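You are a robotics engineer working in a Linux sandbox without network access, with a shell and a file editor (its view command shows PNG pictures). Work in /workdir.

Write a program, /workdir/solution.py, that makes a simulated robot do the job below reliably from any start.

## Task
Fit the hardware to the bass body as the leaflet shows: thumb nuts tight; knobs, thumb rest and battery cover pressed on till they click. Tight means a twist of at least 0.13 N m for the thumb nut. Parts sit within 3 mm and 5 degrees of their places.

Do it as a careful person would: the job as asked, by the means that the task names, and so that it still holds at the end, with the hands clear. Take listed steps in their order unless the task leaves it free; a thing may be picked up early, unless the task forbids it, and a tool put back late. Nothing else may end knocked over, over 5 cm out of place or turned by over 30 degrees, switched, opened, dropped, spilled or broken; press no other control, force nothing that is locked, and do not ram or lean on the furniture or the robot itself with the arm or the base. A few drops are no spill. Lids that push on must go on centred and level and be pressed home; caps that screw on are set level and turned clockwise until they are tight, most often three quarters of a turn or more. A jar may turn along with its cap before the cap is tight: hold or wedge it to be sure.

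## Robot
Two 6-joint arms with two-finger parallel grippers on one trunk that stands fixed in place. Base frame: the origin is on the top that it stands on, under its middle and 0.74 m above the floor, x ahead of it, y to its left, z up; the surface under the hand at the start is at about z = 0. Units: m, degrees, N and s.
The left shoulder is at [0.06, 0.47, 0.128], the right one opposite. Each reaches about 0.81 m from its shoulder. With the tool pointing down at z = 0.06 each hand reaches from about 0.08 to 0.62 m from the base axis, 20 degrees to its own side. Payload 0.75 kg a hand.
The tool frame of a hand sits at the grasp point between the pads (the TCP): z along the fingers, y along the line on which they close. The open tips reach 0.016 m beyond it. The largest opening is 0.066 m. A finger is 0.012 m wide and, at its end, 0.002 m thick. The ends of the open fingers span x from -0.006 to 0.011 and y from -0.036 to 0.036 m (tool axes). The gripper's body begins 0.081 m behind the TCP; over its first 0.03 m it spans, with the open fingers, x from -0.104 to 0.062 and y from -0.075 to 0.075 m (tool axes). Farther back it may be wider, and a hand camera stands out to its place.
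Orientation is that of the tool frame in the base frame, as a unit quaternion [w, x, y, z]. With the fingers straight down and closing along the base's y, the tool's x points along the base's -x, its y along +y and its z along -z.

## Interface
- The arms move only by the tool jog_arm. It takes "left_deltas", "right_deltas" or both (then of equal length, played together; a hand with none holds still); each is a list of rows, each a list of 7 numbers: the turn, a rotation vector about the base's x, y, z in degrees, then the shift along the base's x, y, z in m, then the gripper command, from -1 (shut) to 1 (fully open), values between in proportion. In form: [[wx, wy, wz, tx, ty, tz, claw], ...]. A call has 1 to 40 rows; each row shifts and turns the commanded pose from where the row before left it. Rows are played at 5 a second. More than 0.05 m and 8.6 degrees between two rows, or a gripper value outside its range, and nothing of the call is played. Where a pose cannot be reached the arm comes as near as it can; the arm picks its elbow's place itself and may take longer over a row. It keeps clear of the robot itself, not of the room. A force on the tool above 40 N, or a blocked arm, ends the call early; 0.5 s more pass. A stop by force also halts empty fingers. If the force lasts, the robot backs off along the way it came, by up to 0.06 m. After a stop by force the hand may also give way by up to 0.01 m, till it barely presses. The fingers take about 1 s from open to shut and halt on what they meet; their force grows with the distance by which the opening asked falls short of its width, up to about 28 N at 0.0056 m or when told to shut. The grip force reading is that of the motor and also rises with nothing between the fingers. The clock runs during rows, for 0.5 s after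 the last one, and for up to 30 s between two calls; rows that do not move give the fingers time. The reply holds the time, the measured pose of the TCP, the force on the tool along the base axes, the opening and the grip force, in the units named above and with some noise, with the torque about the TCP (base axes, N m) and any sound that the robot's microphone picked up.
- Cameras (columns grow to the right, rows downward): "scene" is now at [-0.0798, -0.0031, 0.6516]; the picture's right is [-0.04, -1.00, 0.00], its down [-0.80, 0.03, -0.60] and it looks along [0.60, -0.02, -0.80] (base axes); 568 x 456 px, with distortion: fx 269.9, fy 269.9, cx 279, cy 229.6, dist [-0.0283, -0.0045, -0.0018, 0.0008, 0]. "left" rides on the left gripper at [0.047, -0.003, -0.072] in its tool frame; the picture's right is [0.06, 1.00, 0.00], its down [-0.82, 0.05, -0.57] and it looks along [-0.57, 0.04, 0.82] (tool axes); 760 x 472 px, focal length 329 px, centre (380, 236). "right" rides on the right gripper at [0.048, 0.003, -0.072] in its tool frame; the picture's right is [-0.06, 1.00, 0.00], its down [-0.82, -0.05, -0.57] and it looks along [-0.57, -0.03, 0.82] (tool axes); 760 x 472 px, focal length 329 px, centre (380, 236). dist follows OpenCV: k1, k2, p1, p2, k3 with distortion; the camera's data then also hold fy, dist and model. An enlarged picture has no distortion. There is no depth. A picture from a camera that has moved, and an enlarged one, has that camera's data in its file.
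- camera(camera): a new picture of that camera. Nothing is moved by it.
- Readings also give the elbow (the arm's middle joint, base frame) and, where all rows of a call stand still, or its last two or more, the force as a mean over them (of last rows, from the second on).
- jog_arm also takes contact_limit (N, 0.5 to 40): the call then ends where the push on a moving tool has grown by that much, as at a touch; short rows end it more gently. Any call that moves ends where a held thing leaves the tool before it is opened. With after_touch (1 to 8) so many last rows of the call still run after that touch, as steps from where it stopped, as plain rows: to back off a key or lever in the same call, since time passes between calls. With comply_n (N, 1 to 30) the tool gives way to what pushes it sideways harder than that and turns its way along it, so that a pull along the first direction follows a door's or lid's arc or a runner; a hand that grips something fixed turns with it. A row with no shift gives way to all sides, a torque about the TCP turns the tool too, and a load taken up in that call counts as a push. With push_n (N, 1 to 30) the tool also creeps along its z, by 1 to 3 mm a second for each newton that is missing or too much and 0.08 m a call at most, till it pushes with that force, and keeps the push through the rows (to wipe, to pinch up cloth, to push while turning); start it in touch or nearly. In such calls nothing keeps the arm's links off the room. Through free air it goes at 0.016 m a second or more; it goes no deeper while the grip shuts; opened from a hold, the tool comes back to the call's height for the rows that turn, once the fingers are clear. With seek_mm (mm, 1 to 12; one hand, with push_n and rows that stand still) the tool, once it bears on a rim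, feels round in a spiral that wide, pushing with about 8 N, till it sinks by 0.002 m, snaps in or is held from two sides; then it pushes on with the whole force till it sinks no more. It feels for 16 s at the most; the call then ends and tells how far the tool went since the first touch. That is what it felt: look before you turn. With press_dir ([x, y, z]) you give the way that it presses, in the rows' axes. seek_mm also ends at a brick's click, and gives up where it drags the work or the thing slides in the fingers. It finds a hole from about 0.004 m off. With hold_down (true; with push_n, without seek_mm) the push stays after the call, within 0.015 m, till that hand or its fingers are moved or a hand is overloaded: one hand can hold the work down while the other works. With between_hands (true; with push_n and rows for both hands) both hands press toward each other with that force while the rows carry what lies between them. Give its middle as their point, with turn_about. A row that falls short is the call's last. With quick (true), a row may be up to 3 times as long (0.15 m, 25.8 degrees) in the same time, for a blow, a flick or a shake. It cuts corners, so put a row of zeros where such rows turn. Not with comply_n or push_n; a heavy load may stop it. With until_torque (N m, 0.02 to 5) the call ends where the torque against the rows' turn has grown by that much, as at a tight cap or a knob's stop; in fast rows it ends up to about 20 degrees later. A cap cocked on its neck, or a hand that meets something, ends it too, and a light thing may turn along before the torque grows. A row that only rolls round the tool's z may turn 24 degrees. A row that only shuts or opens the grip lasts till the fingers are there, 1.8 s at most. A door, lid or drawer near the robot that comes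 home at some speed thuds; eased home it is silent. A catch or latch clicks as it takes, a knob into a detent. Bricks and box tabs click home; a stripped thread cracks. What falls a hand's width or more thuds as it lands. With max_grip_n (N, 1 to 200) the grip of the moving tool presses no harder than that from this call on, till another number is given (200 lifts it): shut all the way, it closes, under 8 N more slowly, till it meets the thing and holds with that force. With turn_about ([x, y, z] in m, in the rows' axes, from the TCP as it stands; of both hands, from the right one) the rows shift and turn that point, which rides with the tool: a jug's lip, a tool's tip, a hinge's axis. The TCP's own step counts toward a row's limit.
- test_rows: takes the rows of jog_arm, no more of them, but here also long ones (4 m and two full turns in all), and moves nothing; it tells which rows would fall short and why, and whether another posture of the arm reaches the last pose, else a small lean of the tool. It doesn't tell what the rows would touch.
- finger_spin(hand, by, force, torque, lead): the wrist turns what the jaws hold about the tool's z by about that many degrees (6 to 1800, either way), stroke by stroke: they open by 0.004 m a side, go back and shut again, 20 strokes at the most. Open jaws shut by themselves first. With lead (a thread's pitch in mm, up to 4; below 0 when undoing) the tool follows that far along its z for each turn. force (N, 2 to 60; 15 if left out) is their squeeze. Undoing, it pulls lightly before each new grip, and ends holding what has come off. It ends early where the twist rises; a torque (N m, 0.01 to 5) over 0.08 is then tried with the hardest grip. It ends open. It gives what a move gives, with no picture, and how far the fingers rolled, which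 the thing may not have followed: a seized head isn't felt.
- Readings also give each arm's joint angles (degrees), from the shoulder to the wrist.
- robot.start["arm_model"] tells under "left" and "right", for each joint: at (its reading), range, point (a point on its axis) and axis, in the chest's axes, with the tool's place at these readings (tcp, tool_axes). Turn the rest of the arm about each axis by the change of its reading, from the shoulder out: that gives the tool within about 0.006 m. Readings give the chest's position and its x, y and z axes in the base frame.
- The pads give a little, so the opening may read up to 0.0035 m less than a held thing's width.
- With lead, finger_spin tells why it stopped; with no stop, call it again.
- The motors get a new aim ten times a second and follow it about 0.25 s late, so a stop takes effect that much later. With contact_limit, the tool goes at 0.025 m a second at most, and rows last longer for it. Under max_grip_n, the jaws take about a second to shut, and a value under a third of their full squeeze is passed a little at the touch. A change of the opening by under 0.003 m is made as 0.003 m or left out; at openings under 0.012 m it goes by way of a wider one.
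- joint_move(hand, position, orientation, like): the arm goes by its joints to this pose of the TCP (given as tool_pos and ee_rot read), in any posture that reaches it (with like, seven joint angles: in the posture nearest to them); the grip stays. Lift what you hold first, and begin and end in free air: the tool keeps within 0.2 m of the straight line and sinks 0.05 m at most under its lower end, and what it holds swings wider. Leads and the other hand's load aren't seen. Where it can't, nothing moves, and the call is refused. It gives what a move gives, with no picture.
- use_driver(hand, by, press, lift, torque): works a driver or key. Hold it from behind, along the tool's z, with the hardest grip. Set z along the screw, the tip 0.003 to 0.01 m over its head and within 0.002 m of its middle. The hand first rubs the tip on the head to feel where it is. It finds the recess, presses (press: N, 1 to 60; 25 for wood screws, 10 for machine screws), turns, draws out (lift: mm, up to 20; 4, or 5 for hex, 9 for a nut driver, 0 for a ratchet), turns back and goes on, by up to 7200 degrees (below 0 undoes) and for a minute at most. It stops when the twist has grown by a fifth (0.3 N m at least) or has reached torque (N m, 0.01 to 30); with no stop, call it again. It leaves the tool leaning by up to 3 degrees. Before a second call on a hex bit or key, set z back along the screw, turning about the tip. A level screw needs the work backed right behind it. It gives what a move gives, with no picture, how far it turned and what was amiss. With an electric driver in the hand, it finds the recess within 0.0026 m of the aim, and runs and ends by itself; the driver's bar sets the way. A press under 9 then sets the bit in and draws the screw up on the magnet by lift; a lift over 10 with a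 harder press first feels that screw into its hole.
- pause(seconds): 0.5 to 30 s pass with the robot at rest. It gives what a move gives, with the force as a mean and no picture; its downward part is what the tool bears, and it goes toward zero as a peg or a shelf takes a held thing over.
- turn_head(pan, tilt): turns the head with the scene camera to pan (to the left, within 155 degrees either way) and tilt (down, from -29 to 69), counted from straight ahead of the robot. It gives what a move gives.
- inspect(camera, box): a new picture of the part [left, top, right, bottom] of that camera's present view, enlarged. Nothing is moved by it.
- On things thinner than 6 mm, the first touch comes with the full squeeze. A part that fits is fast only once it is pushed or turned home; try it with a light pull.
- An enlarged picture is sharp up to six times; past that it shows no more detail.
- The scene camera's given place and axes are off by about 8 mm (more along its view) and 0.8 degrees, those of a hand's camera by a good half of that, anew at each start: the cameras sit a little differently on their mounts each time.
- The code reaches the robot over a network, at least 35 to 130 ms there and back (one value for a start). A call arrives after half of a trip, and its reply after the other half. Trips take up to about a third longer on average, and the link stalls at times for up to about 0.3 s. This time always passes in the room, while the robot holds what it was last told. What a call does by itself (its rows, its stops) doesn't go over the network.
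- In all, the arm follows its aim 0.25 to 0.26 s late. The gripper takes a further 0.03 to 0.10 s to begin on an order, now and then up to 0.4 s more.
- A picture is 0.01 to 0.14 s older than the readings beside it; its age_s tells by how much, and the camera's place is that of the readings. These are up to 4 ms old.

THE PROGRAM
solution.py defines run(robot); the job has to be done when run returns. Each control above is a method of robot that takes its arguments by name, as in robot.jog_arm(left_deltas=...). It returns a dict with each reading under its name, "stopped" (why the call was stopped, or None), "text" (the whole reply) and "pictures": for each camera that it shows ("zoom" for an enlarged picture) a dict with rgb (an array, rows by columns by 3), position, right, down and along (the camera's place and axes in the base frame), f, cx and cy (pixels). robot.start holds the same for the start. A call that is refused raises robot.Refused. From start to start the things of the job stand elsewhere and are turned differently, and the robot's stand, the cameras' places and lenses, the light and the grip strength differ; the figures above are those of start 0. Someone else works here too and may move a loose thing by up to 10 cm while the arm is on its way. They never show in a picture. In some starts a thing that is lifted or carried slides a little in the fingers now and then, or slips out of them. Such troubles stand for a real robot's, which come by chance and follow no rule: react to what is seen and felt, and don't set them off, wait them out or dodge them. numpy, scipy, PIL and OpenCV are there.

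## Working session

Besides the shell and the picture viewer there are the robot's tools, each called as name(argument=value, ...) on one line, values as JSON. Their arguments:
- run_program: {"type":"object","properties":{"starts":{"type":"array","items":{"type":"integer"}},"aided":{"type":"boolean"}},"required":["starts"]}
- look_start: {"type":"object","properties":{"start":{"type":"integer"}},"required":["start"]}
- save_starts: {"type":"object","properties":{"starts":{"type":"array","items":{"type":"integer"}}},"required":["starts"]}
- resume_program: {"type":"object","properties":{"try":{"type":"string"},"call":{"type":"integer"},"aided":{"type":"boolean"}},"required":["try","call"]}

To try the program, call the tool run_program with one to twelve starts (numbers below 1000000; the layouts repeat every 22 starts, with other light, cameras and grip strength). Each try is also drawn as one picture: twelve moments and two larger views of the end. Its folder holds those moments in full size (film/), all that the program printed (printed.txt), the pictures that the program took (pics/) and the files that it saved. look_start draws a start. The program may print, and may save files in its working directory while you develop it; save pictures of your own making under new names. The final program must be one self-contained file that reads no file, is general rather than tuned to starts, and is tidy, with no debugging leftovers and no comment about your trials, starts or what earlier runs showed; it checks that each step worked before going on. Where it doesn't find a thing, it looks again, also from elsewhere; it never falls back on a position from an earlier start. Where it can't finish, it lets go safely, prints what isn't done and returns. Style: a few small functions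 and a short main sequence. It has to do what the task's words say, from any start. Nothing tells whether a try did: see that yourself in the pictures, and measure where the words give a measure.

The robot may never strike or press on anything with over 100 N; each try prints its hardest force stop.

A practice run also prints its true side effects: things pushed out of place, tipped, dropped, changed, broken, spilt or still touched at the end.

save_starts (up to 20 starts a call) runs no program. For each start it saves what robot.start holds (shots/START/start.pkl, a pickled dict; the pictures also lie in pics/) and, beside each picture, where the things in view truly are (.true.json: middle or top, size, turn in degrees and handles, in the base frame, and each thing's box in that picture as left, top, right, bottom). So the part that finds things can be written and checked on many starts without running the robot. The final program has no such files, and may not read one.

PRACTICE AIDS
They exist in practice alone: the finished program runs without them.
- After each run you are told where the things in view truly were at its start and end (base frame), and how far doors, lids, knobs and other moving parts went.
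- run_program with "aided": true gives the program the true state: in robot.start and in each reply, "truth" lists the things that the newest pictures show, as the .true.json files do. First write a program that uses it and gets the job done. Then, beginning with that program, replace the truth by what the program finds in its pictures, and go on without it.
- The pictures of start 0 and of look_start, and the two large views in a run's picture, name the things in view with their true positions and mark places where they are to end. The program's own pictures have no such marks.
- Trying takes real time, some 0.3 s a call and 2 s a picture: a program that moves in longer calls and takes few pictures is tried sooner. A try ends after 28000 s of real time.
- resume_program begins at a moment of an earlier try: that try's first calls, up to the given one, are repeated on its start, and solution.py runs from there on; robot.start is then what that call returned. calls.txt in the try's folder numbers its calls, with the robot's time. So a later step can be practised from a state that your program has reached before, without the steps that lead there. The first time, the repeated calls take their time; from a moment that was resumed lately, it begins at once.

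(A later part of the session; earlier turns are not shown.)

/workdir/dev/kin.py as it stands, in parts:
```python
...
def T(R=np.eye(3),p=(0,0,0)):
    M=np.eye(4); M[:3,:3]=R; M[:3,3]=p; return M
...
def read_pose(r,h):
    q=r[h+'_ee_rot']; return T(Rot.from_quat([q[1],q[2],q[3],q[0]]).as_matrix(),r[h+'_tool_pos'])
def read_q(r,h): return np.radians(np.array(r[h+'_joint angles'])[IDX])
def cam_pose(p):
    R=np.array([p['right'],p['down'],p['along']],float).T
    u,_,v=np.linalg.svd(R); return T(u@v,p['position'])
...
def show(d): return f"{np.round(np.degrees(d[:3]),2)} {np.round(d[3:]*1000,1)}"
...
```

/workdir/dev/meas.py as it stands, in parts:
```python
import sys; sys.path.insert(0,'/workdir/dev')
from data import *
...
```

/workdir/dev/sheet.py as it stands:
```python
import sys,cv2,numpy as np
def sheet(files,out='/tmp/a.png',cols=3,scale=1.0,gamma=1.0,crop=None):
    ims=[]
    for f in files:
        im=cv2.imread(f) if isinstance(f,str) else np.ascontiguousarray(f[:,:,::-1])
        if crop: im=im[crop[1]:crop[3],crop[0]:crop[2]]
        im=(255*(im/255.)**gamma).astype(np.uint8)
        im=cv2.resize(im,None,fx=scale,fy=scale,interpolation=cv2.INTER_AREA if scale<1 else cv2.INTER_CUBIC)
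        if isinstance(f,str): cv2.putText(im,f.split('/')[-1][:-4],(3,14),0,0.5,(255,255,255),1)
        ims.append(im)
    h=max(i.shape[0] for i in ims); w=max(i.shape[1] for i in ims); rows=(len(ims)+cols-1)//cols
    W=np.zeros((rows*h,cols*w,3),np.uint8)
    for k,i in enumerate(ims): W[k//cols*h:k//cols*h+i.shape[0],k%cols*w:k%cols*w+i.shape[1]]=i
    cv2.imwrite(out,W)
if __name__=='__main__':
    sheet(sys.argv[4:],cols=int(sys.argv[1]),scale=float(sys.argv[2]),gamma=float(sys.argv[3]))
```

View /tmp/a.png

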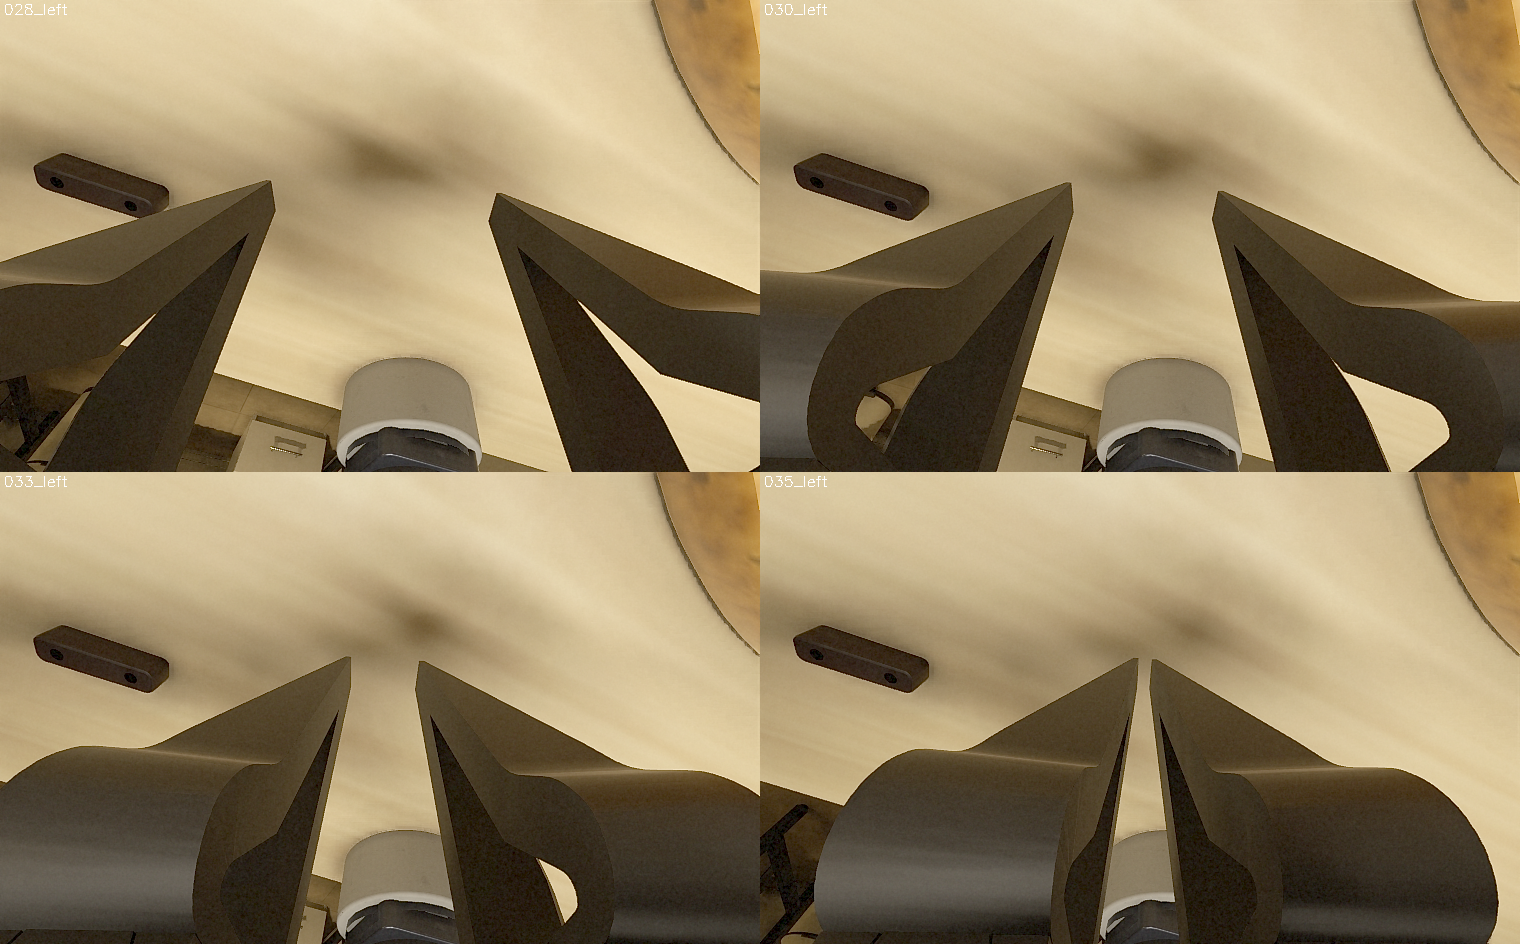

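```bash
mkdir -p /workdir/src && cd /workdir && cat > src/a_geometry.py <<'E'
"""Fits the hardware to the bass body in the leaflet's order.

Lengths are in mm and angles in radians unless a name says otherwise. Poses are 4 x 4 matrices.
"""
from dataclasses import dataclass, field
from itertools import product

import cv2
import numpy as np
from scipy import ndimage, optimize
from scipy.spatial.transform import Rotation

DEG = np.pi / 180
UP = np.array([0.0, 0.0, 1.0])


class Trouble(Exception):
    """A step did not work."""


# ---------------------------------------------------------------- poses

def pose_of(rotation=None, position=(0, 0, 0)):
    pose = np.eye(4)
    if rotation is not None:
        pose[:3, :3] = rotation
    pose[:3, 3] = position
    return pose


def turn(vector):
    return cv2.Rodrigues(np.array(vector, float))[0]


def upright(x=0.0, y=0.0, z=0.0, yaw=0.0):
    return pose_of(turn([0, 0, yaw]), (x, y, z))


def twist(step):
    """The pose that turns by step[:3] and shifts by step[3:]."""
    return pose_of(turn(step[:3]), step[3:])


def inverse(pose):
    return pose_of(pose[:3, :3].T, -pose[:3, :3].T @ pose[:3, 3])


def carry(pose, points):
    return np.asarray(points, float) @ pose[:3, :3].T + pose[:3, 3]


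def gap(goal, pose):
    """The turn and the shift, in the outer frame's axes, that take pose to goal."""
    return np.r_[Rotation.from_matrix(goal[:3, :3] @ pose[:3, :3].T).as_rotvec(), goal[:3, 3] - pose[:3, 3]]


def moved(pose, step):
    """The pose after a turn about its own origin and a shift, both in the outer frame's axes."""
    return pose_of(turn(step[:3]) @ pose[:3, :3], pose[:3, 3] + step[3:])


def raised(pose, height):
    return pose_of(pose[:3, :3], pose[:3, 3] + height * UP)


def yaw_of(pose):
    return np.arctan2(pose[1, 0], pose[0, 0])


def norm(vector):
    return float(np.linalg.norm(vector))


def spread(turn_deg, shift):
    """Standard deviations of a pose; each argument is one number or three."""
    return np.r_[np.broadcast_to(turn_deg, 3) * DEG, np.broadcast_to(shift, 3)]
E
cat > src/b_shapes.py <<'E'


# ---------------------------------------------------------------- shapes

def loop(length, width, radius, z, x=0.0, y=0.0):
    """The corners of a level rectangle with rounded corners, anticlockwise."""
    radius = max(min(radius, length / 2, width / 2), 0.01)
    arc = np.linspace(0, np.pi / 2, int(2 + 2.5 * np.sqrt(radius)))
    points = []
    for quarter, signs in enumerate(((1, 1), (-1, 1), (-1, -1), (1, -1))):
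        angles = arc + quarter * np.pi / 2
        middle = np.array([x, y]) + np.array(signs) * [length / 2 - radius, width / 2 - radius]
        points.append(middle + radius * np.c_[np.cos(angles), np.sin(angles)])
    points = np.vstack(points)
    return np.c_[points, np.full(len(points), z)]


def circle(diameter, z, x=0.0, y=0.0):
    return loop(diameter, diameter, diameter / 2, z, x, y)


def block(length, width, radius, bottom, top, fillet=0.0, x=0.0, y=0.0):
    """Points whose hull is an upright block with rounded corners and a filleted top."""
    loops = [loop(length, width, radius, bottom, x, y)]
    for angle in np.linspace(0, np.pi / 2, 4 if fillet else 1):
        inset = fillet * (1 - np.cos(angle))
        loops.append(loop(length - 2 * inset, width - 2 * inset, radius - inset,
                          top - fillet * (1 - np.sin(angle)), x, y))
    return np.vstack(loops)


def post(diameter, bottom, top, fillet=0.0, x=0.0, y=0.0):
    return block(diameter, diameter, diameter / 2, bottom, top, fillet, x, y)


@dataclass
class Shape:
    """Convex solids, each hiding those before it, and closed lines on faces that look up."""
    solids: list
    marks: list = field(default_factory=list)
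E
cat > src/c_edges.py <<'E'


# ---------------------------------------------------------------- fitting shapes to pictures

class View:
    """An undistorted picture, its camera's pose, and the pixels that are known to be hidden."""

    def __init__(self, picture, pose):
        self.rgb, self.pose = picture["rgb"], pose
        self.f, self.centre = picture["f"], np.array([picture["cx"], picture["cy"]])
        self.smooth = cv2.GaussianBlur(self.rgb.astype(np.float32), (0, 0), 0.8)
        self.hidden = np.zeros(self.rgb.shape[:2], np.uint8)

    def project(self, points):
        local = (points - self.pose[:3, 3]) @ self.pose[:3, :3]
        return local[..., :2] / np.maximum(local[..., 2:], 1.0) * self.f + self.centre

    def cast(self, pixels, z):
        """The points at height z that the pixels show."""
        pixels = np.asarray(pixels, float)
        rays = np.insert((pixels - self.centre) / self.f, 2, 1.0, axis=-1) @ self.pose[:3, :3].T
        return self.pose[:3, 3] + rays * (z - self.pose[2, 3]) / rays[..., 2:]

    def scale(self, point):
        """Pixels per mm at a point."""
        return self.f / max((point - self.pose[:3, 3]) @ self.pose[:3, 2], 1.0)

    def shows(self, pixels, border=3):
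        height, width = self.hidden.shape
        x, y = np.moveaxis(np.rint(pixels).astype(int), -1, 0)
        within = (x >= border) & (x < width - border) & (y >= border) & (y < height - border)
        return within & (self.hidden[np.clip(y, 0, height - 1), np.clip(x, 0, width - 1)] == 0)

    def hide(self, solids, pose, margin=1.0):
        for solid in solids:
            points = carry(pose, solid)
            hull = cv2.convexHull(np.rint(self.project(points)).astype(np.int32))
            cv2.fillConvexPoly(self.hidden, hull, 1)
            cv2.polylines(self.hidden, [hull], True, 1, int(2 * margin * self.scale(points.mean(0))) + 1)

    def sample(self, pixels):
        return cv2.remap(self.smooth, pixels.astype(np.float32), None, cv2.INTER_CUBIC,
                         borderMode=cv2.BORDER_REPLICATE)


def along_loop(points, pixels, spacing):
    """Evenly spaced points of a closed line, and the line's outward normals in the picture."""
    steps = np.roll(pixels, -1, 0) - pixels
    lengths = np.hypot(*steps.T) + 1e-9
    ends = np.cumsum(lengths)
    count = int(np.clip(ends[-1] / spacing, 6, 400))
    at = (np.arange(count) + 0.5) * ends[-1] / count
    side = np.searchsorted(ends, at)
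    share = 1 - (ends[side] - at) / lengths[side]
    sense = np.sign(np.sum(pixels[:, 0] * steps[:, 1] - pixels[:, 1] * steps[:, 0]))
    normals = sense * np.c_[steps[side, 1], -steps[side, 0]] / lengths[side, None]
    return points[side] + share[:, None] * (np.roll(points, -1, 0) - points)[side], normals


def depth_inside(hull, pixels):
    """How far pixels lie inside a convex polygon."""
    sides = np.roll(hull, -1, 0) - hull
    sides /= np.hypot(*sides.T)[:, None] + 1e-9
    offsets = pixels[:, None] - hull
    return (sides[:, 0] * offsets[..., 1] - sides[:, 1] * offsets[..., 0]).min(1)


def outline(view, shape, pose, spacing):
    """Visible edge points in the shape's frame, their normals, and whether they lie on its outer contour."""
    hulls, curves = [], []
    for solid in shape.solids:
        pixels = view.project(carry(pose, solid))
        corners = cv2.convexHull(pixels.astype(np.float32), returnPoints=False).ravel()
        hulls.append(pixels[corners])
        curves.append((solid[corners], pixels[corners], len(hulls)))
    eye = carry(inverse(pose), view.pose[:3, 3])
    for mark in shape.marks:
        if eye[2] > mark[0, 2] + 0.15 * norm(eye):
            level = sum(solid[:, 2].max() < mark[0, 2] + 0.5 for solid in shape.solids)
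            curves.append((mark, view.project(carry(pose, mark)), level))
    found = []
    for index, (points, pixels, level) in enumerate(curves):
        points, normals = along_loop(points, pixels, spacing)
        pixels = view.project(carry(pose, points))
        inside = np.array([depth_inside(hull, pixels) for hull in hulls]).reshape(len(hulls), len(points))
        keep = (inside[level:] < -0.5).all(0)
        outer = (inside[:level] < 0.5).all(0) & (index < len(hulls))
        found.append((points[keep], normals[keep], outer[keep]))
    return [np.concatenate(column) for column in zip(*found)]


def contrast(change, level):
    """The strength of a colour change against the local brightness; changes of hue count more."""
    relative = change / (level + 25)
    grey = relative.mean(-1)
    return np.sqrt(grey ** 2 + 3 * ((relative - grey[..., None]) ** 2).sum(-1))


def edge_peaks(view, pixels, normals, reach):
    """Places and strengths of the edges that cross each normal within reach."""
    steps = np.arange(-reach - 2, reach + 3)
    lines = pixels[:, None] + steps[:, None] * normals[:, None]
    tangents = 1.5 * normals[:, None, ::-1] * [1, -1]
    profile = sum(view.sample(lines + side * tangents) for side in (-1, 0, 1)) / 3
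    level = ndimage.uniform_filter1d(profile, 13, axis=1)
    strength = contrast(profile[:, 2:] - profile[:, :-2], level[:, 1:-1])
    slope = np.linalg.norm(profile[:, 2:] - profile[:, :-2], axis=2)
    before, here, after = slope[:, :-2], slope[:, 1:-1], slope[:, 2:]
    peak = (here > before) & (here >= after) & view.shows(lines[:, 2:-2])
    places = steps[2:-2] + peak * (after - before) / (2 * np.maximum(2 * here - before - after, 1e-6))
    return places, strength[:, 1:-1] * peak


def pixel_rates(view, points, normals, origin):
    """Motion of points along their normals per unit turn about the origin and per unit shift."""
    local = (points - view.pose[:3, 3]) @ view.pose[:3, :3]
    rates = np.c_[normals, -(normals * local[:, :2]).sum(1) / local[:, 2]] * view.f / local[:, 2:]
    rates = rates @ view.pose[:3, :3].T
    return np.c_[np.cross(points - origin, rates), rates]


@dataclass
class Fit:
    pose: np.ndarray
    support: float
    seen: float


def refine(view, shape, pose, doubt, reach, axes=None, start=None):
    """Fits a pose to the edges within reach (mm); doubt is how far it may leave the given one along axes."""
    to_world = np.kron(np.eye(2), np.eye(3) if axes is None else axes) * doubt
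    prior, pose = pose, pose if start is None else start
    scale = view.scale(pose[:3, 3])
    spacing = np.clip(scale, 2.5, 6)
    for width in np.geomspace(max(reach * scale, 2), 2, 4):
        points, normals, _ = outline(view, shape, pose, spacing)
        points = carry(pose, points)
        shown = view.shows(view.project(points))
        if shown.sum() < 8:
            return Fit(pose, 0.0, 0.0)
        points, normals = points[shown], normals[shown]
        places, strengths = edge_peaks(view, view.project(points), normals, int(1.5 * width) + 1)
        rates = pixel_rates(view, points, normals, pose[:3, 3]) @ to_world
        known = np.linalg.solve(to_world, gap(pose, prior))
        step, rows = np.zeros(6), np.arange(len(points))
        for blur in np.linspace(0.7, 0.35, 4) * width:
            misses = places - (rates @ step)[:, None]
            best = np.argmax(strengths * np.exp(-0.5 * (misses / blur) ** 2), 1)
            firm = strengths[rows, best] ** 2 / (strengths[rows, best] ** 2 + 0.05 ** 2)
            weights = 0.3 * firm / (1 + (misses[rows, best] / blur) ** 2) ** 2
            step = np.linalg.solve(rates.T * weights @ rates + np.eye(6),
                                   rates.T @ (weights * places[rows, best]) - known)
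        pose = moved(pose, to_world @ step)
    support = np.mean(firm * np.exp(-0.5 * (misses[rows, best] / max(0.8, 0.25 * scale)) ** 2))
    return Fit(pose, float(support), float(shown.mean()))


def edge_maps(view, pixel, half, shrink):
    """Edge evidence in eight directions around a pixel, in a picture shrunk by a whole factor."""
    size = 2 * int(half / shrink) + 1
    grid = np.stack(np.meshgrid(*2 * [(np.arange(size * shrink) - (size * shrink - 1) / 2)]), -1) + pixel
    patch = cv2.resize(view.sample(grid), (size, size), interpolation=cv2.INTER_AREA)
    level = cv2.blur(patch, (5, 5))
    dx, dy = cv2.Sobel(patch, -1, 1, 0) / 4, cv2.Sobel(patch, -1, 0, 1) / 4
    angles = np.arange(8) * np.pi / 8
    strength = np.array([contrast(dx * np.cos(a) + dy * np.sin(a), level) for a in angles])
    total = strength.max(0)
    ridge = total / (cv2.dilate(total, np.ones((3, 3))) + 1e-6)
    evidence = (strength / (total + 1e-6)) ** 6 * ridge ** 2 * total ** 2 / (total ** 2 + 0.07 ** 2)
    shown = view.shows(grid[shrink // 2::shrink, shrink // 2::shrink])
    return np.where(shown, evidence, 0.15).astype(np.float32)


def search(view, shape, poses, radius, step=1.0, count=3):
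    """The best few of the given poses when each is slid about within radius on its level."""
    centre = poses[0][:3, 3]
    scale = view.scale(centre)
    shrink = max(1, round(step * scale))
    extent = max(np.linalg.norm(points, axis=1).max() for points in shape.solids + shape.marks)
    middle = view.project(centre)
    maps = edge_maps(view, middle, min(1.5 * scale * (radius + extent), 500), shrink)
    size = maps.shape[1]
    ticks = np.arange(-int(radius / step), int(radius / step) + 1) * step
    shifts = np.array([(x, y, 0) for x in ticks for y in ticks if np.hypot(x, y) <= radius], np.float32)
    results = []
    for pose in poses:
        points, normals, _ = outline(view, shape, pose, max(2.5, scale * extent / 12))
        pixels = view.project(shifts[:, None] + carry(pose, points))
        cells = np.clip(np.rint((pixels - middle) / shrink).astype(int) + size // 2, 0, size - 1)
        bins = np.rint(np.arctan2(normals[:, 1], normals[:, 0]) * 8 / np.pi).astype(int) % 8
        scores = maps[bins, cells[..., 1], cells[..., 0]].mean(1)
        for _ in range(count):
            best = scores.argmax()
            results.append((scores[best], moved(pose, np.r_[0, 0, 0, shifts[best]])))
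            scores[np.linalg.norm(shifts - shifts[best], axis=1) < 2.5 * step] = 0
    results.sort(key=lambda result: -result[0])
    return [pose for _, pose in results[:count]]
E
cat > dev/build.py <<'E'
import glob,sys,os
def text(): return ''.join(open(f).read() for f in sorted(glob.glob('/workdir/src/*.py')))
def load(ns=None):
    import types
    m=types.ModuleType('sol'); sys.modules['sol']=m
    for f in sorted(glob.glob('/workdir/src/*.py')): exec(compile(open(f).read(),f,'exec'),m.__dict__)
    return m
E
cat > dev/dv.py <<'E'
import sys; sys.path.insert(0,'/workdir/dev')
import build; S=build.load()
globals().update({k:v for k,v in S.__dict__.items() if not k.startswith('__')})
import pickle,glob,json,time,os
import data as D
from sheet import sheet
np.set_printoptions(precision=2,suppress=True,linewidth=160)
def mm(C): C=C.copy(); C[:3,3]*=1000; return C
def campose(p): return mm(D.cam_pose(p))
def toolpose(r,h): return mm(D.read_pose(r,h))
def sh(d): return f"{np.round(np.degrees(d[:3]),2)} {np.round(d[3:],2)}"
def overlay(view,items,size=300,gamma=0.6,half=None,centre=None,spacing=5):
    """crop around first item with outline dots"""
    shape,pose=items[0][:2]
    u=view.project(carry(pose,np.vstack(shape.solids+shape.marks)))
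    c=(u.max(0)+u.min(0))/2 if centre is None else centre; half=half or (u.max(0)-u.min(0)).max()*0.6+4; k=size/(2*half)
    M=np.array([[k,0,size/2-k*c[0]],[0,k,size/2-k*c[1]]])
    im=cv2.warpAffine(view.rgb,M,(size,size),flags=cv2.INTER_CUBIC); im=(255*(im/255.)**gamma).astype(np.uint8)
    for j,it in enumerate(items):
        P,n,o=outline(view,it[0],it[1],max(spacing/k,1)); u=view.project(carry(it[1],P)); ok=view.shows(u)
        for p in (u@M[:,:2].T+M[:,2])[ok]:
            x,y=np.rint(p).astype(int)
            if 0<=x<size and 0<=y<size: im[y,x]=it[2] if len(it)>2 else (0,255,0)
    return im
def label(im,t): im=np.ascontiguousarray(im); cv2.putText(im,t,(2,12),0,0.42,(0,255,255),1); return im
def fit_params(make,theta,obs,doubt,rounds=4,reach=1.0,sig=None,verbose=True):
    """obs: list of [view,pose,extra]; make(theta dict, extra)->Shape; joint LS on params and poses"""
    names=list(theta); t=np.array([theta[k] for k in names],float); t0=t.copy(); sig=np.array([(sig or {}).get(k,3.0) for k in names])
    priors=[o[1].copy() for o in obs]
    for it in range(rounds):
        H=np.diag(1/sig**2); g=-(t-t0)/sig**2; sup=[]
        for o,pr in zip(obs,priors):
            view=o[0]; shp=make(dict(zip(names,t)),o[2]); F=refine(view,shp,pr,doubt,reach,start=o[1]); o[1]=F.pose; sup.append(F.support)
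            sc=view.scale(o[1][:3,3]); P,n,_=outline(view,shp,o[1],3); Pw=carry(o[1],P); u=view.project(Pw); ok=view.shows(u); Pw,u,n=Pw[ok],u[ok],n[ok]
            w=max(2,reach*sc*(1-it/rounds)); pl,st=edge_peaks(view,u,n,int(1.5*w)+1); b=np.argmax(st*np.exp(-.5*(pl/w)**2),1); r=np.arange(len(u)); d=pl[r,b]; s=st[r,b]
            wt=0.3*s*s/(s*s+.05**2)/(1+(d/w*1.5)**2)**2
            Jp=pixel_rates(view,Pw,n,o[1][:3,3])*doubt; Jt=[]
            from scipy.spatial import cKDTree
            for k in range(len(t)):
                t2=t.copy(); t2[k]+=0.05; P2,n2,_=outline(view,make(dict(zip(names,t2)),o[2]),o[1],0.7); u2=view.project(carry(o[1],P2))
                if k==0: P1,n1,_=outline(view,shp,o[1],0.7); u1=view.project(carry(o[1],P1)); j1=cKDTree(np.c_[u1,n1*3]).query(np.c_[u,n*3])[1]; base=((u1[j1]-u)*n1[j1]).sum(1)
                j=cKDTree(np.c_[u2,n2*3]).query(np.c_[u,n*3])[1]; Jt.append(np.clip((((u2[j]-u)*n2[j]).sum(1)-base)/0.05,-2.5*sc,2.5*sc))
            Jt=np.array(Jt).T; A=Jp.T*wt@Jp+np.eye(6); B=Jt.T*wt@Jp; kn=gap(o[1],pr)/doubt
            H+=Jt.T*wt@Jt-B@np.linalg.solve(A,B.T); g+=Jt.T@(wt*d)-B@np.linalg.solve(A,Jp.T@(wt*d)-kn)
        t=t+np.linalg.solve(H,g)
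    sd=np.sqrt(np.diag(np.linalg.inv(H)))
    if verbose: print(' '.join(f'{k}={v:.2f}({s:.2f})' for k,v,s in zip(names,t,sd)),'| sup',np.round(sup,2))
    return dict(zip(names,t))
E
cat > dev/fing.py <<'E'
from dv import *
L,V=D.load('/workdir/runs/008_start2')
vs=[v for v in V if v['cam']=='left']
X=inverse(toolpose(vs[0]['read'],'left'))@campose(vs[0]['pic']); print(X)
# hand-picked corners: tip far inner, tip near inner (left finger in picture), at openings 66 and 43, 20
obs={'Lfar':[(271,181),(1071-760,183),(350,657-472),(1138-760,658-472)],'Lnear':[(275,210),(1073-760,212),(351,686-472),None],
'Rfar':[(497,193),(1219-760,191),(419,661-472),(1153-760,660-472)],'Rnear':[(489,220),(1212-760,218),(415,689-472),(1150-760,687-472)],
'Lknee':[(108,280),(955-760,287),None,None],'Rknee':[(662,303),(1345-760,301),(510,772-472),None],'Lback':[None,(820-760,271),(150,747-472),(965-760,750-472)],'Rback':[None,(1470-760,297),(628,766-472),(1335-760,763-472)],
'Lhole':[(248,233),(1054-760,235),(338,709-472),None],'Rhole':[(517,246),(1234-760,244),(430,714-472),None]}
W=[v['read']['left_grip_width']*1000 for v in vs]
view=View(vs[0]['pic'],X)
for k,us in obs.items():
    s=-1 if k[0]=='L' else 1
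    f=lambda p: np.concatenate([view.project(p+[0,s*w/2,0])-u for u,w in zip(us,W) if u])
    r=optimize.least_squares(f,np.array([0.,0,10])); print(k,r.x,np.abs(r.fun).max().round(2))
E
python3 dev/fing.py
```

```text
[[  0.06  -0.82  -0.57  46.54]
 [  1.     0.05   0.03  -2.26]
 [  0.    -0.58   0.82 -71.33]
 [  0.     0.     0.     1.  ]]
Lfar [ 3.01  1.63 15.73] 0.51
Lnear [-6.14  1.95 14.57] 0.04
Rfar [ 3.1   1.9  15.43] 0.71
Rnear [-6.25  1.75 15.3 ] 0.6
Lknee [ 14.1   -3.82 -38.89] 1.59
Rknee [ 12.54   8.76 -37.06] 2.03
Lback [ 14.35 -22.26 -37.56] 2.47
Rback [ 15.69  24.46 -38.35] 1.75
Lhole [-3.17 -0.13 -2.04] 0.6
Rhole [-3.03  3.67 -2.25] 0.16
```

```bash
cd /workdir && cat > dev/fing.py <<'E'
from dv import *
def fingers(t,w):
    tip=[(x,y,15.5) for x in (t['xn'],t['xf']) for y in (t['y0'],t['y1'])]
    base=[(t['Xf'],6.3,-38),(t['Xf'],t['Y1'],-38),(t['Xn'],6.3,-38),(t['Xn'],t['Y1'],-38)]
    P=np.array(tip+base)+[0,w/2,0]
    return Shape([P,P*[1,-1,1]])
def barrels(w):
    P=np.array([(x,y,z) for x,z in ((14,-36),(-14,-33),(24,-48),(-14,-50)) for y in (5,26)],float)+[0,w/2,0]
    return [P,P*[1,-1,1]]
th=dict(xn=-6.2,xf=3.0,y0=0,y1=1.5,Xf=14.5,Y1=23.3,Xn=-6.2)
L,V=D.load('/workdir/runs/008_start2')
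items=[(v['pic'],v['read'],'left') for v in V if v['cam']=='left']
for s in range(20):
    st=pickle.load(open(f'/workdir/shots/{s}/start.pkl','rb'))
    items+=[(st['pictures'][h],st,h) for h in ('left','right')]
obs=[]
for p,r,h in items:
    X=inverse(toolpose(r,h))@campose(p); view=View(p,X); w=r[h+'_grip_width']*1000
    view.hidden[330:]=1; view.hidden[:,:int(290-w*2.6)]=1; view.hidden[:,int(470+w*2.6):]=1
    c=[moved(np.eye(4),np.r_[0,0,0,0,0,z]) for z in range(-10,11,2)]
    ps=[refine(view,fingers(th,w),np.eye(4),spread(.45,5),1.5,start=q) for z in c for q in search(view,fingers(th,w),[z],12,1,1)]
    F=max(ps,key=lambda f:f.support); obs.append([view,np.eye(4),w,F.pose])
print(np.array([o[3][:3,3] for o in obs]).std(0),np.array([o[3][:3,3] for o in obs[4:]]).mean(0))
for o in obs: o[1]=pose_of(None,o[3][:3,3])
th=fit_params(fingers,th,obs,spread(.45,5),reach=0.7)
G=np.array([gap(o[1],np.eye(4)) for o in obs[4:]]); print(sh(G.mean(0)),sh(G.std(0))); print([sh(gap(o[1],np.eye(4))) for o in obs[:4]])
sheet([overlay(o[0],[(fingers(th,o[2]),o[1])],400,0.5,190,np.array([380,240])) for o in obs[:8]],cols=4)
E
python3 dev/fing.py
```

```text
[3.73 2.57 5.3 ] [ 6.67  0.37 -0.76]
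xn=-6.25(0.31) xf=3.19(0.30) y0=-0.06(0.05) y1=1.48(0.16) Xf=14.09(0.38) Y1=24.02(0.58) Xn=-6.20(0.31) | sup [0.68 0.68 0.69 0.69 0.65 0.69 0.62 0.67 0.66 0.7  0.63 0.69 0.6  0.62 0.69 0.66 0.6  0.6  0.62 0.63 0.61 0.66 0.66 0.61 0.68 0.63 0.7  0.69 0.61 0.74 0.64
 0.63 0.72 0.61 0.72 0.71 0.68 0.66 0.63 0.63 0.58 0.48 0.73 0.61]
[ 0.02  0.03 -0.06] [ 6.68  0.34 -0.98] [0.14 0.2  0.26] [3.42 2.65 5.72]
['[ 0.1  -0.17 -0.05] [ 0.26  1.68 -0.04]', '[ 0.1  -0.25  0.04] [0.23 1.79 0.18]', '[ 0.05 -0.34  0.01] [0.24 1.69 0.23]', '[-0.09 -0.31 -0.03] [0.02 1.55 1.27]']
```

View /tmp/a.png

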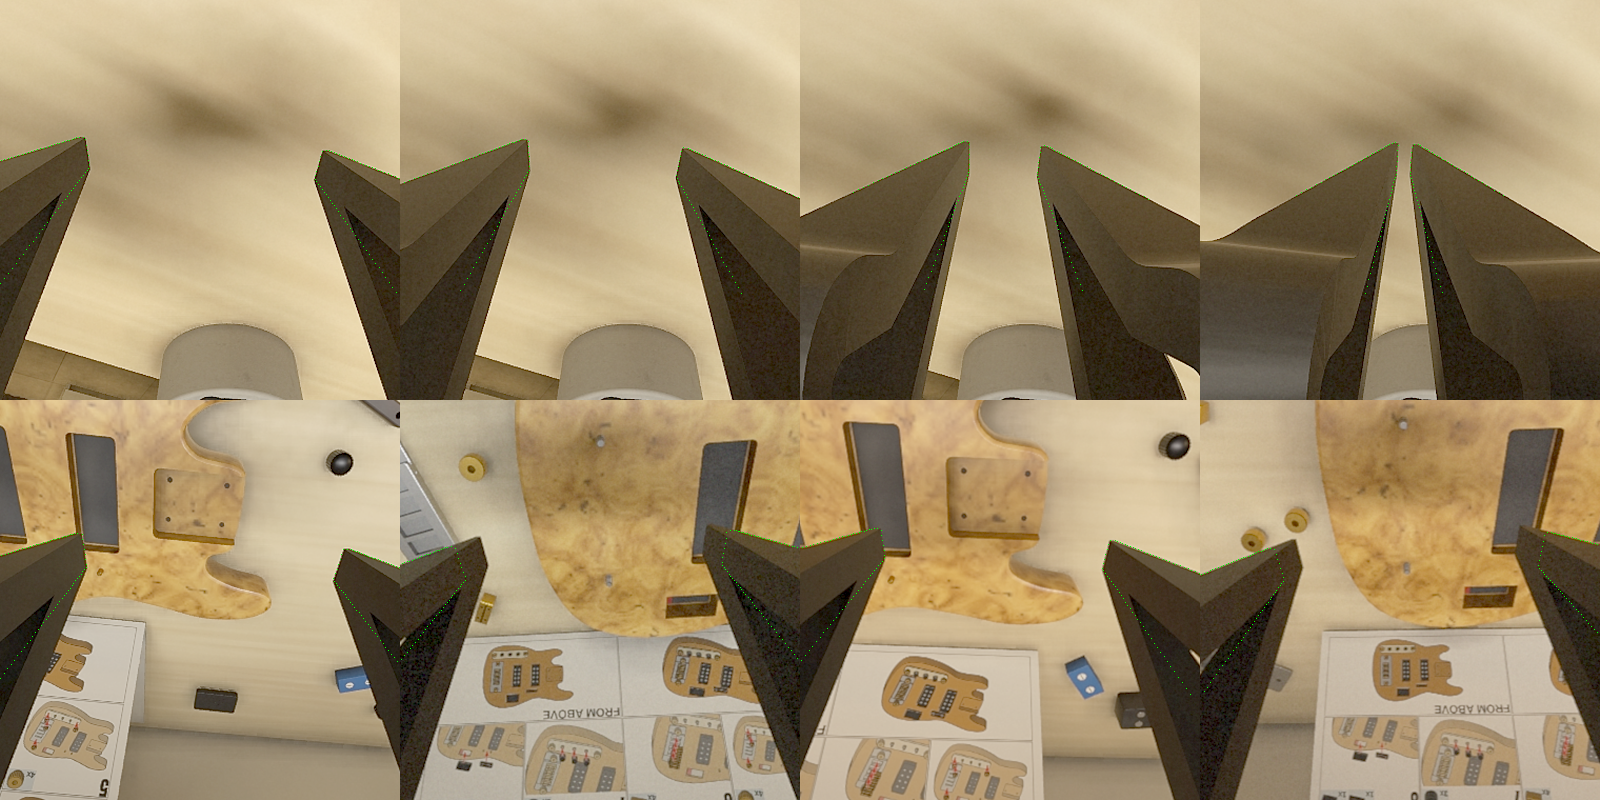

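```bash
cd /workdir && sed -i "s/(t\['Xn'\],6.3,-38),(t\['Xn'\],t\['Y1'\],-38)/(t['Xn'],4.4,-38),(t['Xn'],t['Y1'],-38)/; s/Xn=-6.2)/Xn=-23.8)/; s/view.hidden\[330:\]=1/view.hidden[400:]=1/" dev/fing.py && python3 dev/fing.py
```

```text
[3.71 2.8  4.69] [ 7.14 -0.25 -2.98]
xn=-6.61(0.30) xf=3.21(0.31) y0=0.25(0.03) y1=1.80(0.15) Xf=14.45(0.31) Y1=23.28(0.19) Xn=-23.79(0.30) | sup [0.97 0.96 0.84 0.75 0.96 0.85 0.86 0.76 0.97 0.78 0.96 0.89 0.87 0.91 0.75 0.88 0.74 0.88 0.89 0.97 0.75 0.66 0.97 0.89 0.91 0.72 0.92 0.9  0.96 0.94 0.91
 0.98 0.96 0.88 0.96 0.97 0.94 0.87 0.97 0.83 0.88 0.68 0.97 0.89]
[ 0.01  0.07 -0.08] [ 7.07 -0.2  -3.08] [0.27 0.22 0.53] [3.28 2.86 4.83]
['[ 0.16 -0.24  0.01] [-0.28  1.78  1.2 ]', '[ 0.05 -0.41  0.03] [-0.24  1.85  1.15]', '[-0.11 -0.46  0.03] [-0.33  1.79  1.33]', '[-0.35 -0.4   0.1 ] [-0.28  1.72  1.77]']
```

View /tmp/a.png

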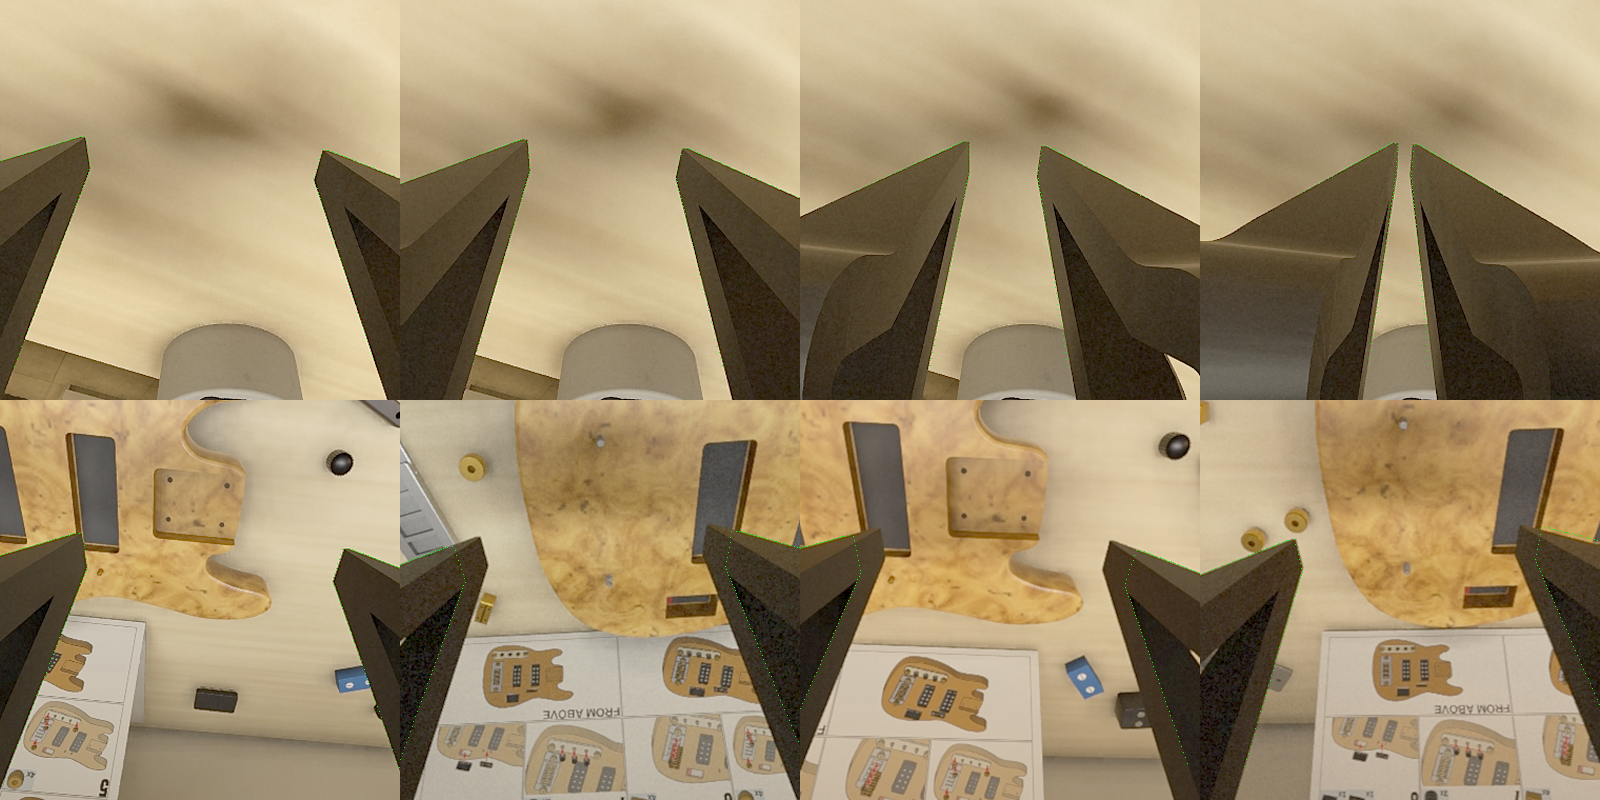

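```bash
cd /workdir && python3 - <<'E'
import re
s=open('src/c_edges.py').read()
s=s.replace("""    support: float
    seen: float
""","""    support: float = 0.0
    strength: float = 0.0
    seen: float = 0.0
""").replace("return Fit(pose, 0.0, 0.0)","return Fit(pose)")
s=s.replace("""    support = np.mean(firm * np.exp(-0.5 * (misses[rows, best] / max(0.8, 0.25 * scale)) ** 2))
    return Fit(pose, float(support), float(shown.mean()))""","""    close = np.exp(-0.5 * (misses[rows, best] / max(0.8, 0.25 * scale)) ** 2)
    return Fit(pose, np.mean(close * firm), np.mean(close * np.minimum(strengths[rows, best], 0.6)), shown.mean())""")
open('src/c_edges.py','w').write(s)
s=open('dev/fing.py').read()
s=s.replace("th=dict(xn=-6.2,xf=3.0,y0=0,y1=1.5,Xf=14.5,Y1=23.3,Xn=-23.8)","th=dict(xn=-0.6,xf=9.2,y0=0.25,y1=1.8,Xf=20.45,Y1=23.3,Xn=-17.8)")
s=s.replace("for z in range(-10,11,2)","for z in range(-12,13,3)").replace("12,1,1)]","13,1,2)]").replace("key=lambda f:f.support","key=lambda f:f.strength")
s+="\nprint(np.round(G[:,3:].T,0))\n"
open('dev/fing.py','w').write(s)
E
python3 dev/fing.py; cat dev/ba4.py
```

```text
[4.   2.4  4.97] [-0.35  0.27  1.81]
xn=-0.76(0.18) xf=9.19(0.20) y0=0.27(0.02) y1=1.94(0.14) Xf=20.45(0.20) Y1=23.32(0.10) Xn=-17.83(0.19) | sup [0.99 0.95 0.82 0.73 0.97 0.84 0.86 0.82 0.98 0.85 0.98 0.84 0.84 0.92 0.87 0.92 0.9  0.89 0.86 0.99 0.82 0.98 0.96 0.89 0.91 0.81 0.93 0.7  0.96 0.96 0.9
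 0.98 0.97 0.82 0.97 0.98 0.94 0.9  0.98 0.83 0.81 0.9  0.97 0.83]
[ 0.02  0.07 -0.03] [-0.3   0.26  1.75] [0.28 0.25 0.39] [3.83 2.49 5.26]
['[ 0.16 -0.24  0.01] [-6.26  1.78  0.96]', '[ 0.03 -0.42  0.03] [-6.25  1.86  1.  ]', '[-0.15 -0.46  0.03] [-6.43  1.8   1.38]', '[-0.43 -0.38  0.12] [-5.51  1.68 -0.01]']
[[ 0. -5. -4. -6. -5.  0.  3. -7.  1. -1.  1. -4.  4.  2.  2.  1. -4.  7. -6.  0. -4.  3. -3. -3.  1.  4. -4.  1. -0. -4. -3. -3.  0.  7.  5.  4.  2.  8.  2.
  -3.]
 [ 2. -1. -1.  2.  0.  4. -0.  3. -0.  7.  2. -1.  2. -1.  1.  3.  1.  2.  2. -3. -2. -3.  4. -1. -5.  0. -5.  0.  1. -0. -1.  2. -4.  0. -1.  2.  2. -5.  0.
   1.]
 [-7.  8.  5.  8.  0.  7. -6. 10.  4.  2.  8.  3.  0.  2.  2. -4.  6. -5. -1. -3.  3. 15.  2.  5. -1. -1.  2. -4. -1.  8. -6. -5.  1.  1. -9.  6.  6.  4. -4.
   7.]]
import sys; sys.path.insert(0,'/workdir/dev')
from data import *
obs=pickle.load(open('/tmp/obs2.pkl','rb'))
F=T(Rz(0.62),[0,0,0]); res=0.0002; w,h=2200,1600; st=[]
for o in obs:
    o['C']=F@o['C']; o['P']=o['P']@F[:3,:3].T
    if o['cam']=='scene' or len(o['P'])<100: continue
    p=dict(o['pic']); p['rgb']=cv2.imread(p['file'])[:,:,::-1].copy()
    fm=(cv2.GaussianBlur(p['rgb'],(0,0),3).max(2)<45).astype(np.uint8); n,l=cv2.connectedComponents(fm); fm=np.isin(l,[x for x in set(l[-1])|set(l[:,0])|set(l[:,-1]) if x]); fm=cv2.dilate(fm.astype(np.uint8),np.ones((9,9)))
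    im,m=ortho(p,o['C'],0.042,-0.22,0.16,res,w,h); f,_=ortho(p,o['C'],0.042,-0.22,0.16,res,w,h,fm)
    xx,yy=np.meshgrid(-0.22+res*np.arange(w),0.16-res*np.arange(h)); c=o['C'][:3,3]; d=np.sqrt((xx-c[0])**2+(yy-c[1])**2+(c[2]-0.042)**2)
    wt=((m>0)&(f==0))*((c[2]-0.042)/d)**12/d**2
    wt=wt.astype(np.float32)
    if not st: st=[np.zeros((h,w,3),np.float32),np.zeros((h,w),np.float32)+1e-12]
    st[0]+=im*wt[...,None]; st[1]+=wt
im=(st[0]/st[1][...,None]).astype(np.uint8); save('/tmp/top.png',im); pickle.dump(obs,open('/tmp/obs3.pkl','wb'))
g=(255*(im/255.)**0.7).astype(np.uint8)
for x in range(-200,201,50): cv2.line(g,(int((x+220)*5),0),(int((x+220)*5),20),(255,255,255),2); cv2.putText(g,str(x),(int((x+220)*5),45),0,0.8,(255,255,255),2)
for y in range(-150,151,50): cv2.line(g,(0,int((160-y)*5)),(20,int((160-y)*5)),(255,255,255),2); cv2.putText(g,str(y),(25,int((160-y)*5)),0,0.8,(255,255,255),2)
save('/tmp/a.png',cv2.resize(g,None,fx=0.7,fy=0.7,interpolation=cv2.INTER_AREA))
```

```bash
cd /workdir && cat >> src/b_shapes.py <<'E'


def fingers(opening):
    """The two finger wedges in the tool frame."""
    wedge = np.array([(-0.8, 0.27, 15.5), (9.2, 0.27, 15.5), (-0.8, 1.9, 15.5), (9.2, 1.9, 15.5),
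                      (20.45, 6.3, -38), (20.45, 23.3, -38), (-17.8, 4.4, -38), (-17.8, 23.3, -38)])
    wedge[:, 1] += opening / 2
    return [wedge, wedge * [1, -1, 1]]
E
cat > dev/cal.py <<'E'
from dv import *
obs=pickle.load(open('/tmp/obs3.pkl','rb'))
st=pickle.load(open('/workdir/shots/0/start.pkl','rb')); m=st['arm_model']['left']; print({k:np.array(v) for k,v in m.items()})
Fn=upright(0,0,0,0.1*DEG)@pose_of(None,(39.15,-9.2,-42))
def fingerfit(p,r,h):
    X=inverse(toolpose(r,h))@campose(p); view=View(p,X); w=r[h+'_grip_width']*1000
    view.hidden[400:]=1; view.hidden[:,:int(290-w*2.6)]=1; view.hidden[:,int(470+w*2.6):]=1; shp=Shape(fingers(w))
    ps=[refine(view,shp,np.eye(4),spread(.45,5),1.5,start=q) for z in range(-15,16,3) for q in search(view,shp,[upright(z=z)],13,1,2)]
    return max(ps,key=lambda f:f.strength),X
for s in (0,4,7,15):
    L=pickle.load(open(f'/workdir/runs/004_start{s}/log.pkl','rb')); st=L[0][2]
    O=[o for o in obs if o['s']==s and o['cam']!='scene' and len(o['P'])>60]
    K={h:D.Kin(st,h) for h in ('left','right')}; X0={}; E={}
    for h in K:
        o=[o for o in O if o['cam']==h][0]; p=dict(o['pic']); p['rgb']=cv2.imread(p['file'])[:,:,::-1].copy(); f,X0[h]=fingerfit(p,o['read'],h); E[h]=f.pose
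    for o in O:
        C=Fn@mm(o['C']); C[:3,3]*=1.002; o['Cb']=C
    b=st['truth'][0]; B0=upright(b['centre'][0]*1000,b['centre'][1]*1000,40,b['yaw']*DEG)@upright(-34,5)
    def res(x,pr=True):
        B=moved(B0,np.r_[0,0,x[:4]]); r=[]
        for o in O:
            i=4+12*(o['cam']=='right'); C=mm(K[o['cam']].fk(D.read_q(o['read'],o['cam'])+x[i:i+6]))@inverse(twist(x[i+6:i+12]))@X0[o['cam']]
            r.append(gap(B@o['Cb'],C)/spread(.1,.5))
        if not pr: return np.array(r)*spread(.1,.5)
        return np.r_[np.concatenate(r),x[3]/1.,np.concatenate([x[i:i+12]/np.r_[[3*DEG]*6,spread(.45,5)] for i in (4,16)])]
    r=optimize.least_squares(res,np.zeros(28),x_scale='jac'); x=r.x; sd=np.sqrt(np.diag(np.linalg.inv(r.jac.T@r.jac)))
    print(s,len(O),'body',x[0]/DEG,x[1:4],'rms',sh(res(x,False).std(0)))
    for h,i in (('left',4),('right',16)): print('  dq',x[i:i+6]/DEG,'X',sh(x[i+6:i+12]),'sd',sd[i+9:i+12],'fing',sh(gap(E[h],np.eye(4))))
E
python3 dev/cal.py
```

```text
{'at': array([ 51.39,  15.98,   0.  ,  61.49,   0.05, 103.26,  51.36]), 'range': array([[-175.,  175.],
       [-104.,   70.],
       [   0.,    0.],
       [   2.,  178.],
       [-175.,  175.],
       [-105.,  126.],
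       [-175.,  175.]]), 'point': array([[ 0.06,  0.47, -0.05],
       [ 0.06,  0.47,  0.  ],
       [ 0.06,  0.47,  0.  ],
       [ 0.15,  0.36,  0.27],
       [ 0.27,  0.21,  0.32],
       [ 0.33,  0.13,  0.34],
       [ 0.33,  0.13,  0.23]]), 'axis': array([[ 0.  ,  0.  , -1.  ],
       [ 0.78,  0.62,  0.  ],
       [ 0.  ,  0.  ,  0.  ],
       [ 0.78,  0.62,  0.  ],
       [-0.61,  0.76, -0.22],
       [ 0.78,  0.62, -0.  ],
       [ 0.01, -0.01,  1.  ]]), 'slides': array([False, False, False, False, False, False, False]), 'tcp': array([0.33, 0.13, 0.14]), 'tool_axes': array([[-1.  , -0.  ,  0.01],
       [-0.  ,  1.  ,  0.01],
       [-0.01,  0.01, -1.  ]])}
0 22 body 0.12232220445943481 [ 1.9  -0.15  0.61] rms [0.08 0.06 0.04] [0.44 0.32 0.33]
  dq [-1.3  -0.32  0.6   2.85 -0.7   1.22] X [-0.38  0.51  0.03] [ 0.21  1.43 -7.34] sd [0.19 0.18 0.96] fing [-0.3   0.29  0.01] [-0.84  1.69 -7.24]
  dq [ 0.4  -0.02 -0.07 -0.58 -1.06  0.49] X [ 0.81  0.77 -0.01] [-4.29 -2.15  8.05] sd [0.2  0.18 0.97] fing [0.58 0.49 0.35] [-5.3  -2.12  8.39]
4 21 body -0.23684107249030936 [0.41 2.15 0.65] rms [0.07 0.04 0.05] [0.59 0.53 0.5 ]
  dq [-0.17 -0.11  0.41 -0.09  0.02  5.73] X [-0.36  0.02  0.13] [ 0.55 -0.92  4.44] sd [0.19 0.18 0.98] fing [-0.22  0.03  0.25] [-0.39 -0.54  4.36]
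  dq [-1.51 -0.36 -0.    4.47  0.84 -1.06] X [-0.19  0.79  0.02] [-0.24  6.41  2.25] sd [0.2  0.19 1.24] fing [-0.44  0.57 -0.  ] [-1.51  6.23  2.26]
7 22 body -0.38849255950942446 [ 2.43 -1.05 -0.71] rms [0.09 0.06 0.06] [0.57 0.56 0.76]
  dq [ 0.93  0.22 -0.52 -2.06 -1.06 -1.51] X [ 0.01  0.11 -0.03] [ 3.3   1.55 -1.5 ] sd [0.19 0.18 0.97] fing [0.07 0.16 0.11] [2.26 1.62 2.01]
  dq [ 0.46  0.48 -0.56 -1.73  0.01  2.29] X [ 0.22 -0.23 -0.05] [ 2.16  3.79 -8.49] sd [0.19 0.18 0.96] fing [ 0.11 -0.2  -0.27] [ 1.08  4.02 -4.71]
15 22 body -0.9606619897483788 [-0.23  0.24  0.53] rms [0.07 0.07 0.05] [0.28 0.19 0.43]
  dq [ 1.75  0.19 -0.37 -3.44 -1.02  4.19] X [0.12 0.07 0.09] [-1.99 -1.95 -7.82] sd [0.19 0.18 0.98] fing [ 0.03 -0.03  0.69] [-3.18 -1.79 -6.13]
  dq [-1.31 -0.46  0.49  2.63  0.69  0.19] X [ 0.02  0.51 -0.  ] [-1.4   0.51 -5.07] sd [0.19 0.18 0.96] fing [-0.01  0.25 -0.48] [-2.54  0.69 -5.37]
```

```bash
cd /workdir && sed -i 's/(-0.8, 0.27, 15.5), (9.2, 0.27, 15.5), (-0.8, 1.9, 15.5), (9.2, 1.9, 15.5)/(-1.85, 0.27, 15.5), (8.15, 0.27, 15.5), (-1.85, 1.9, 15.5), (8.15, 1.9, 15.5)/; s/(20.45, 6.3, -38), (20.45, 23.3, -38), (-17.8, 4.4, -38), (-17.8, 23.3, -38)/(19.4, 6.3, -38), (19.4, 23.3, -38), (-18.9, 4.4, -38), (-18.9, 23.3, -38)/' src/b_shapes.py && python3 - <<'E'
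import sys; sys.path.insert(0,'/workdir/dev')
from dv import *
print([pickle.load(open(f'/workdir/shots/{s}/start.pkl','rb'))['chest position'][2] for s in range(20)])
print([json.load(open(f'/workdir/shots/{s}/pics/000_scene.true.json'))['things'][0]['foot_top_z'][0] for s in range(20)])
R='runs/008_start2/pics/'; Q='runs/005_start0/pics/'
def c(f,x,y,w):
    im=cv2.imread(f)[:,:,::-1]; return cv2.resize(im[max(0,y-w*5//16):y+w*5//16,max(0,x-w//2):x+w//2],(560,350),interpolation=cv2.INTER_CUBIC)
sheet([c(R+'004_right.png',380,150,480),c(R+'009_right.png',380,150,480),c(R+'010_zoom.png',380,236,750),c(R+'017_zoom.png',380,200,320),c(R+'021_zoom.png',380,200,320),c(Q+'070_right.png',380,130,320),c(Q+'065_right.png',380,120,380),c(Q+'086_zoom.png',380,236,320),c(Q+'081_zoom.png',520,236,480)],cols=3,gamma=0.8)
E
```

```text
[0.1279, 0.128, 0.128, 0.128, 0.1281, 0.128, 0.128, 0.1281, 0.1282, 0.1283, 0.1278, 0.1281, 0.128, 0.1279, 0.128, 0.128, 0.1279, 0.1279, 0.128, 0.1281]
[0.0, 0.0, 0.0, 0.0, 0.0, 0.0, 0.0, 0.0, 0.0, 0.0, 0.0, 0.0, 0.0, 0.0, 0.0, 0.0, 0.0, 0.0, 0.0, 0.0]
```

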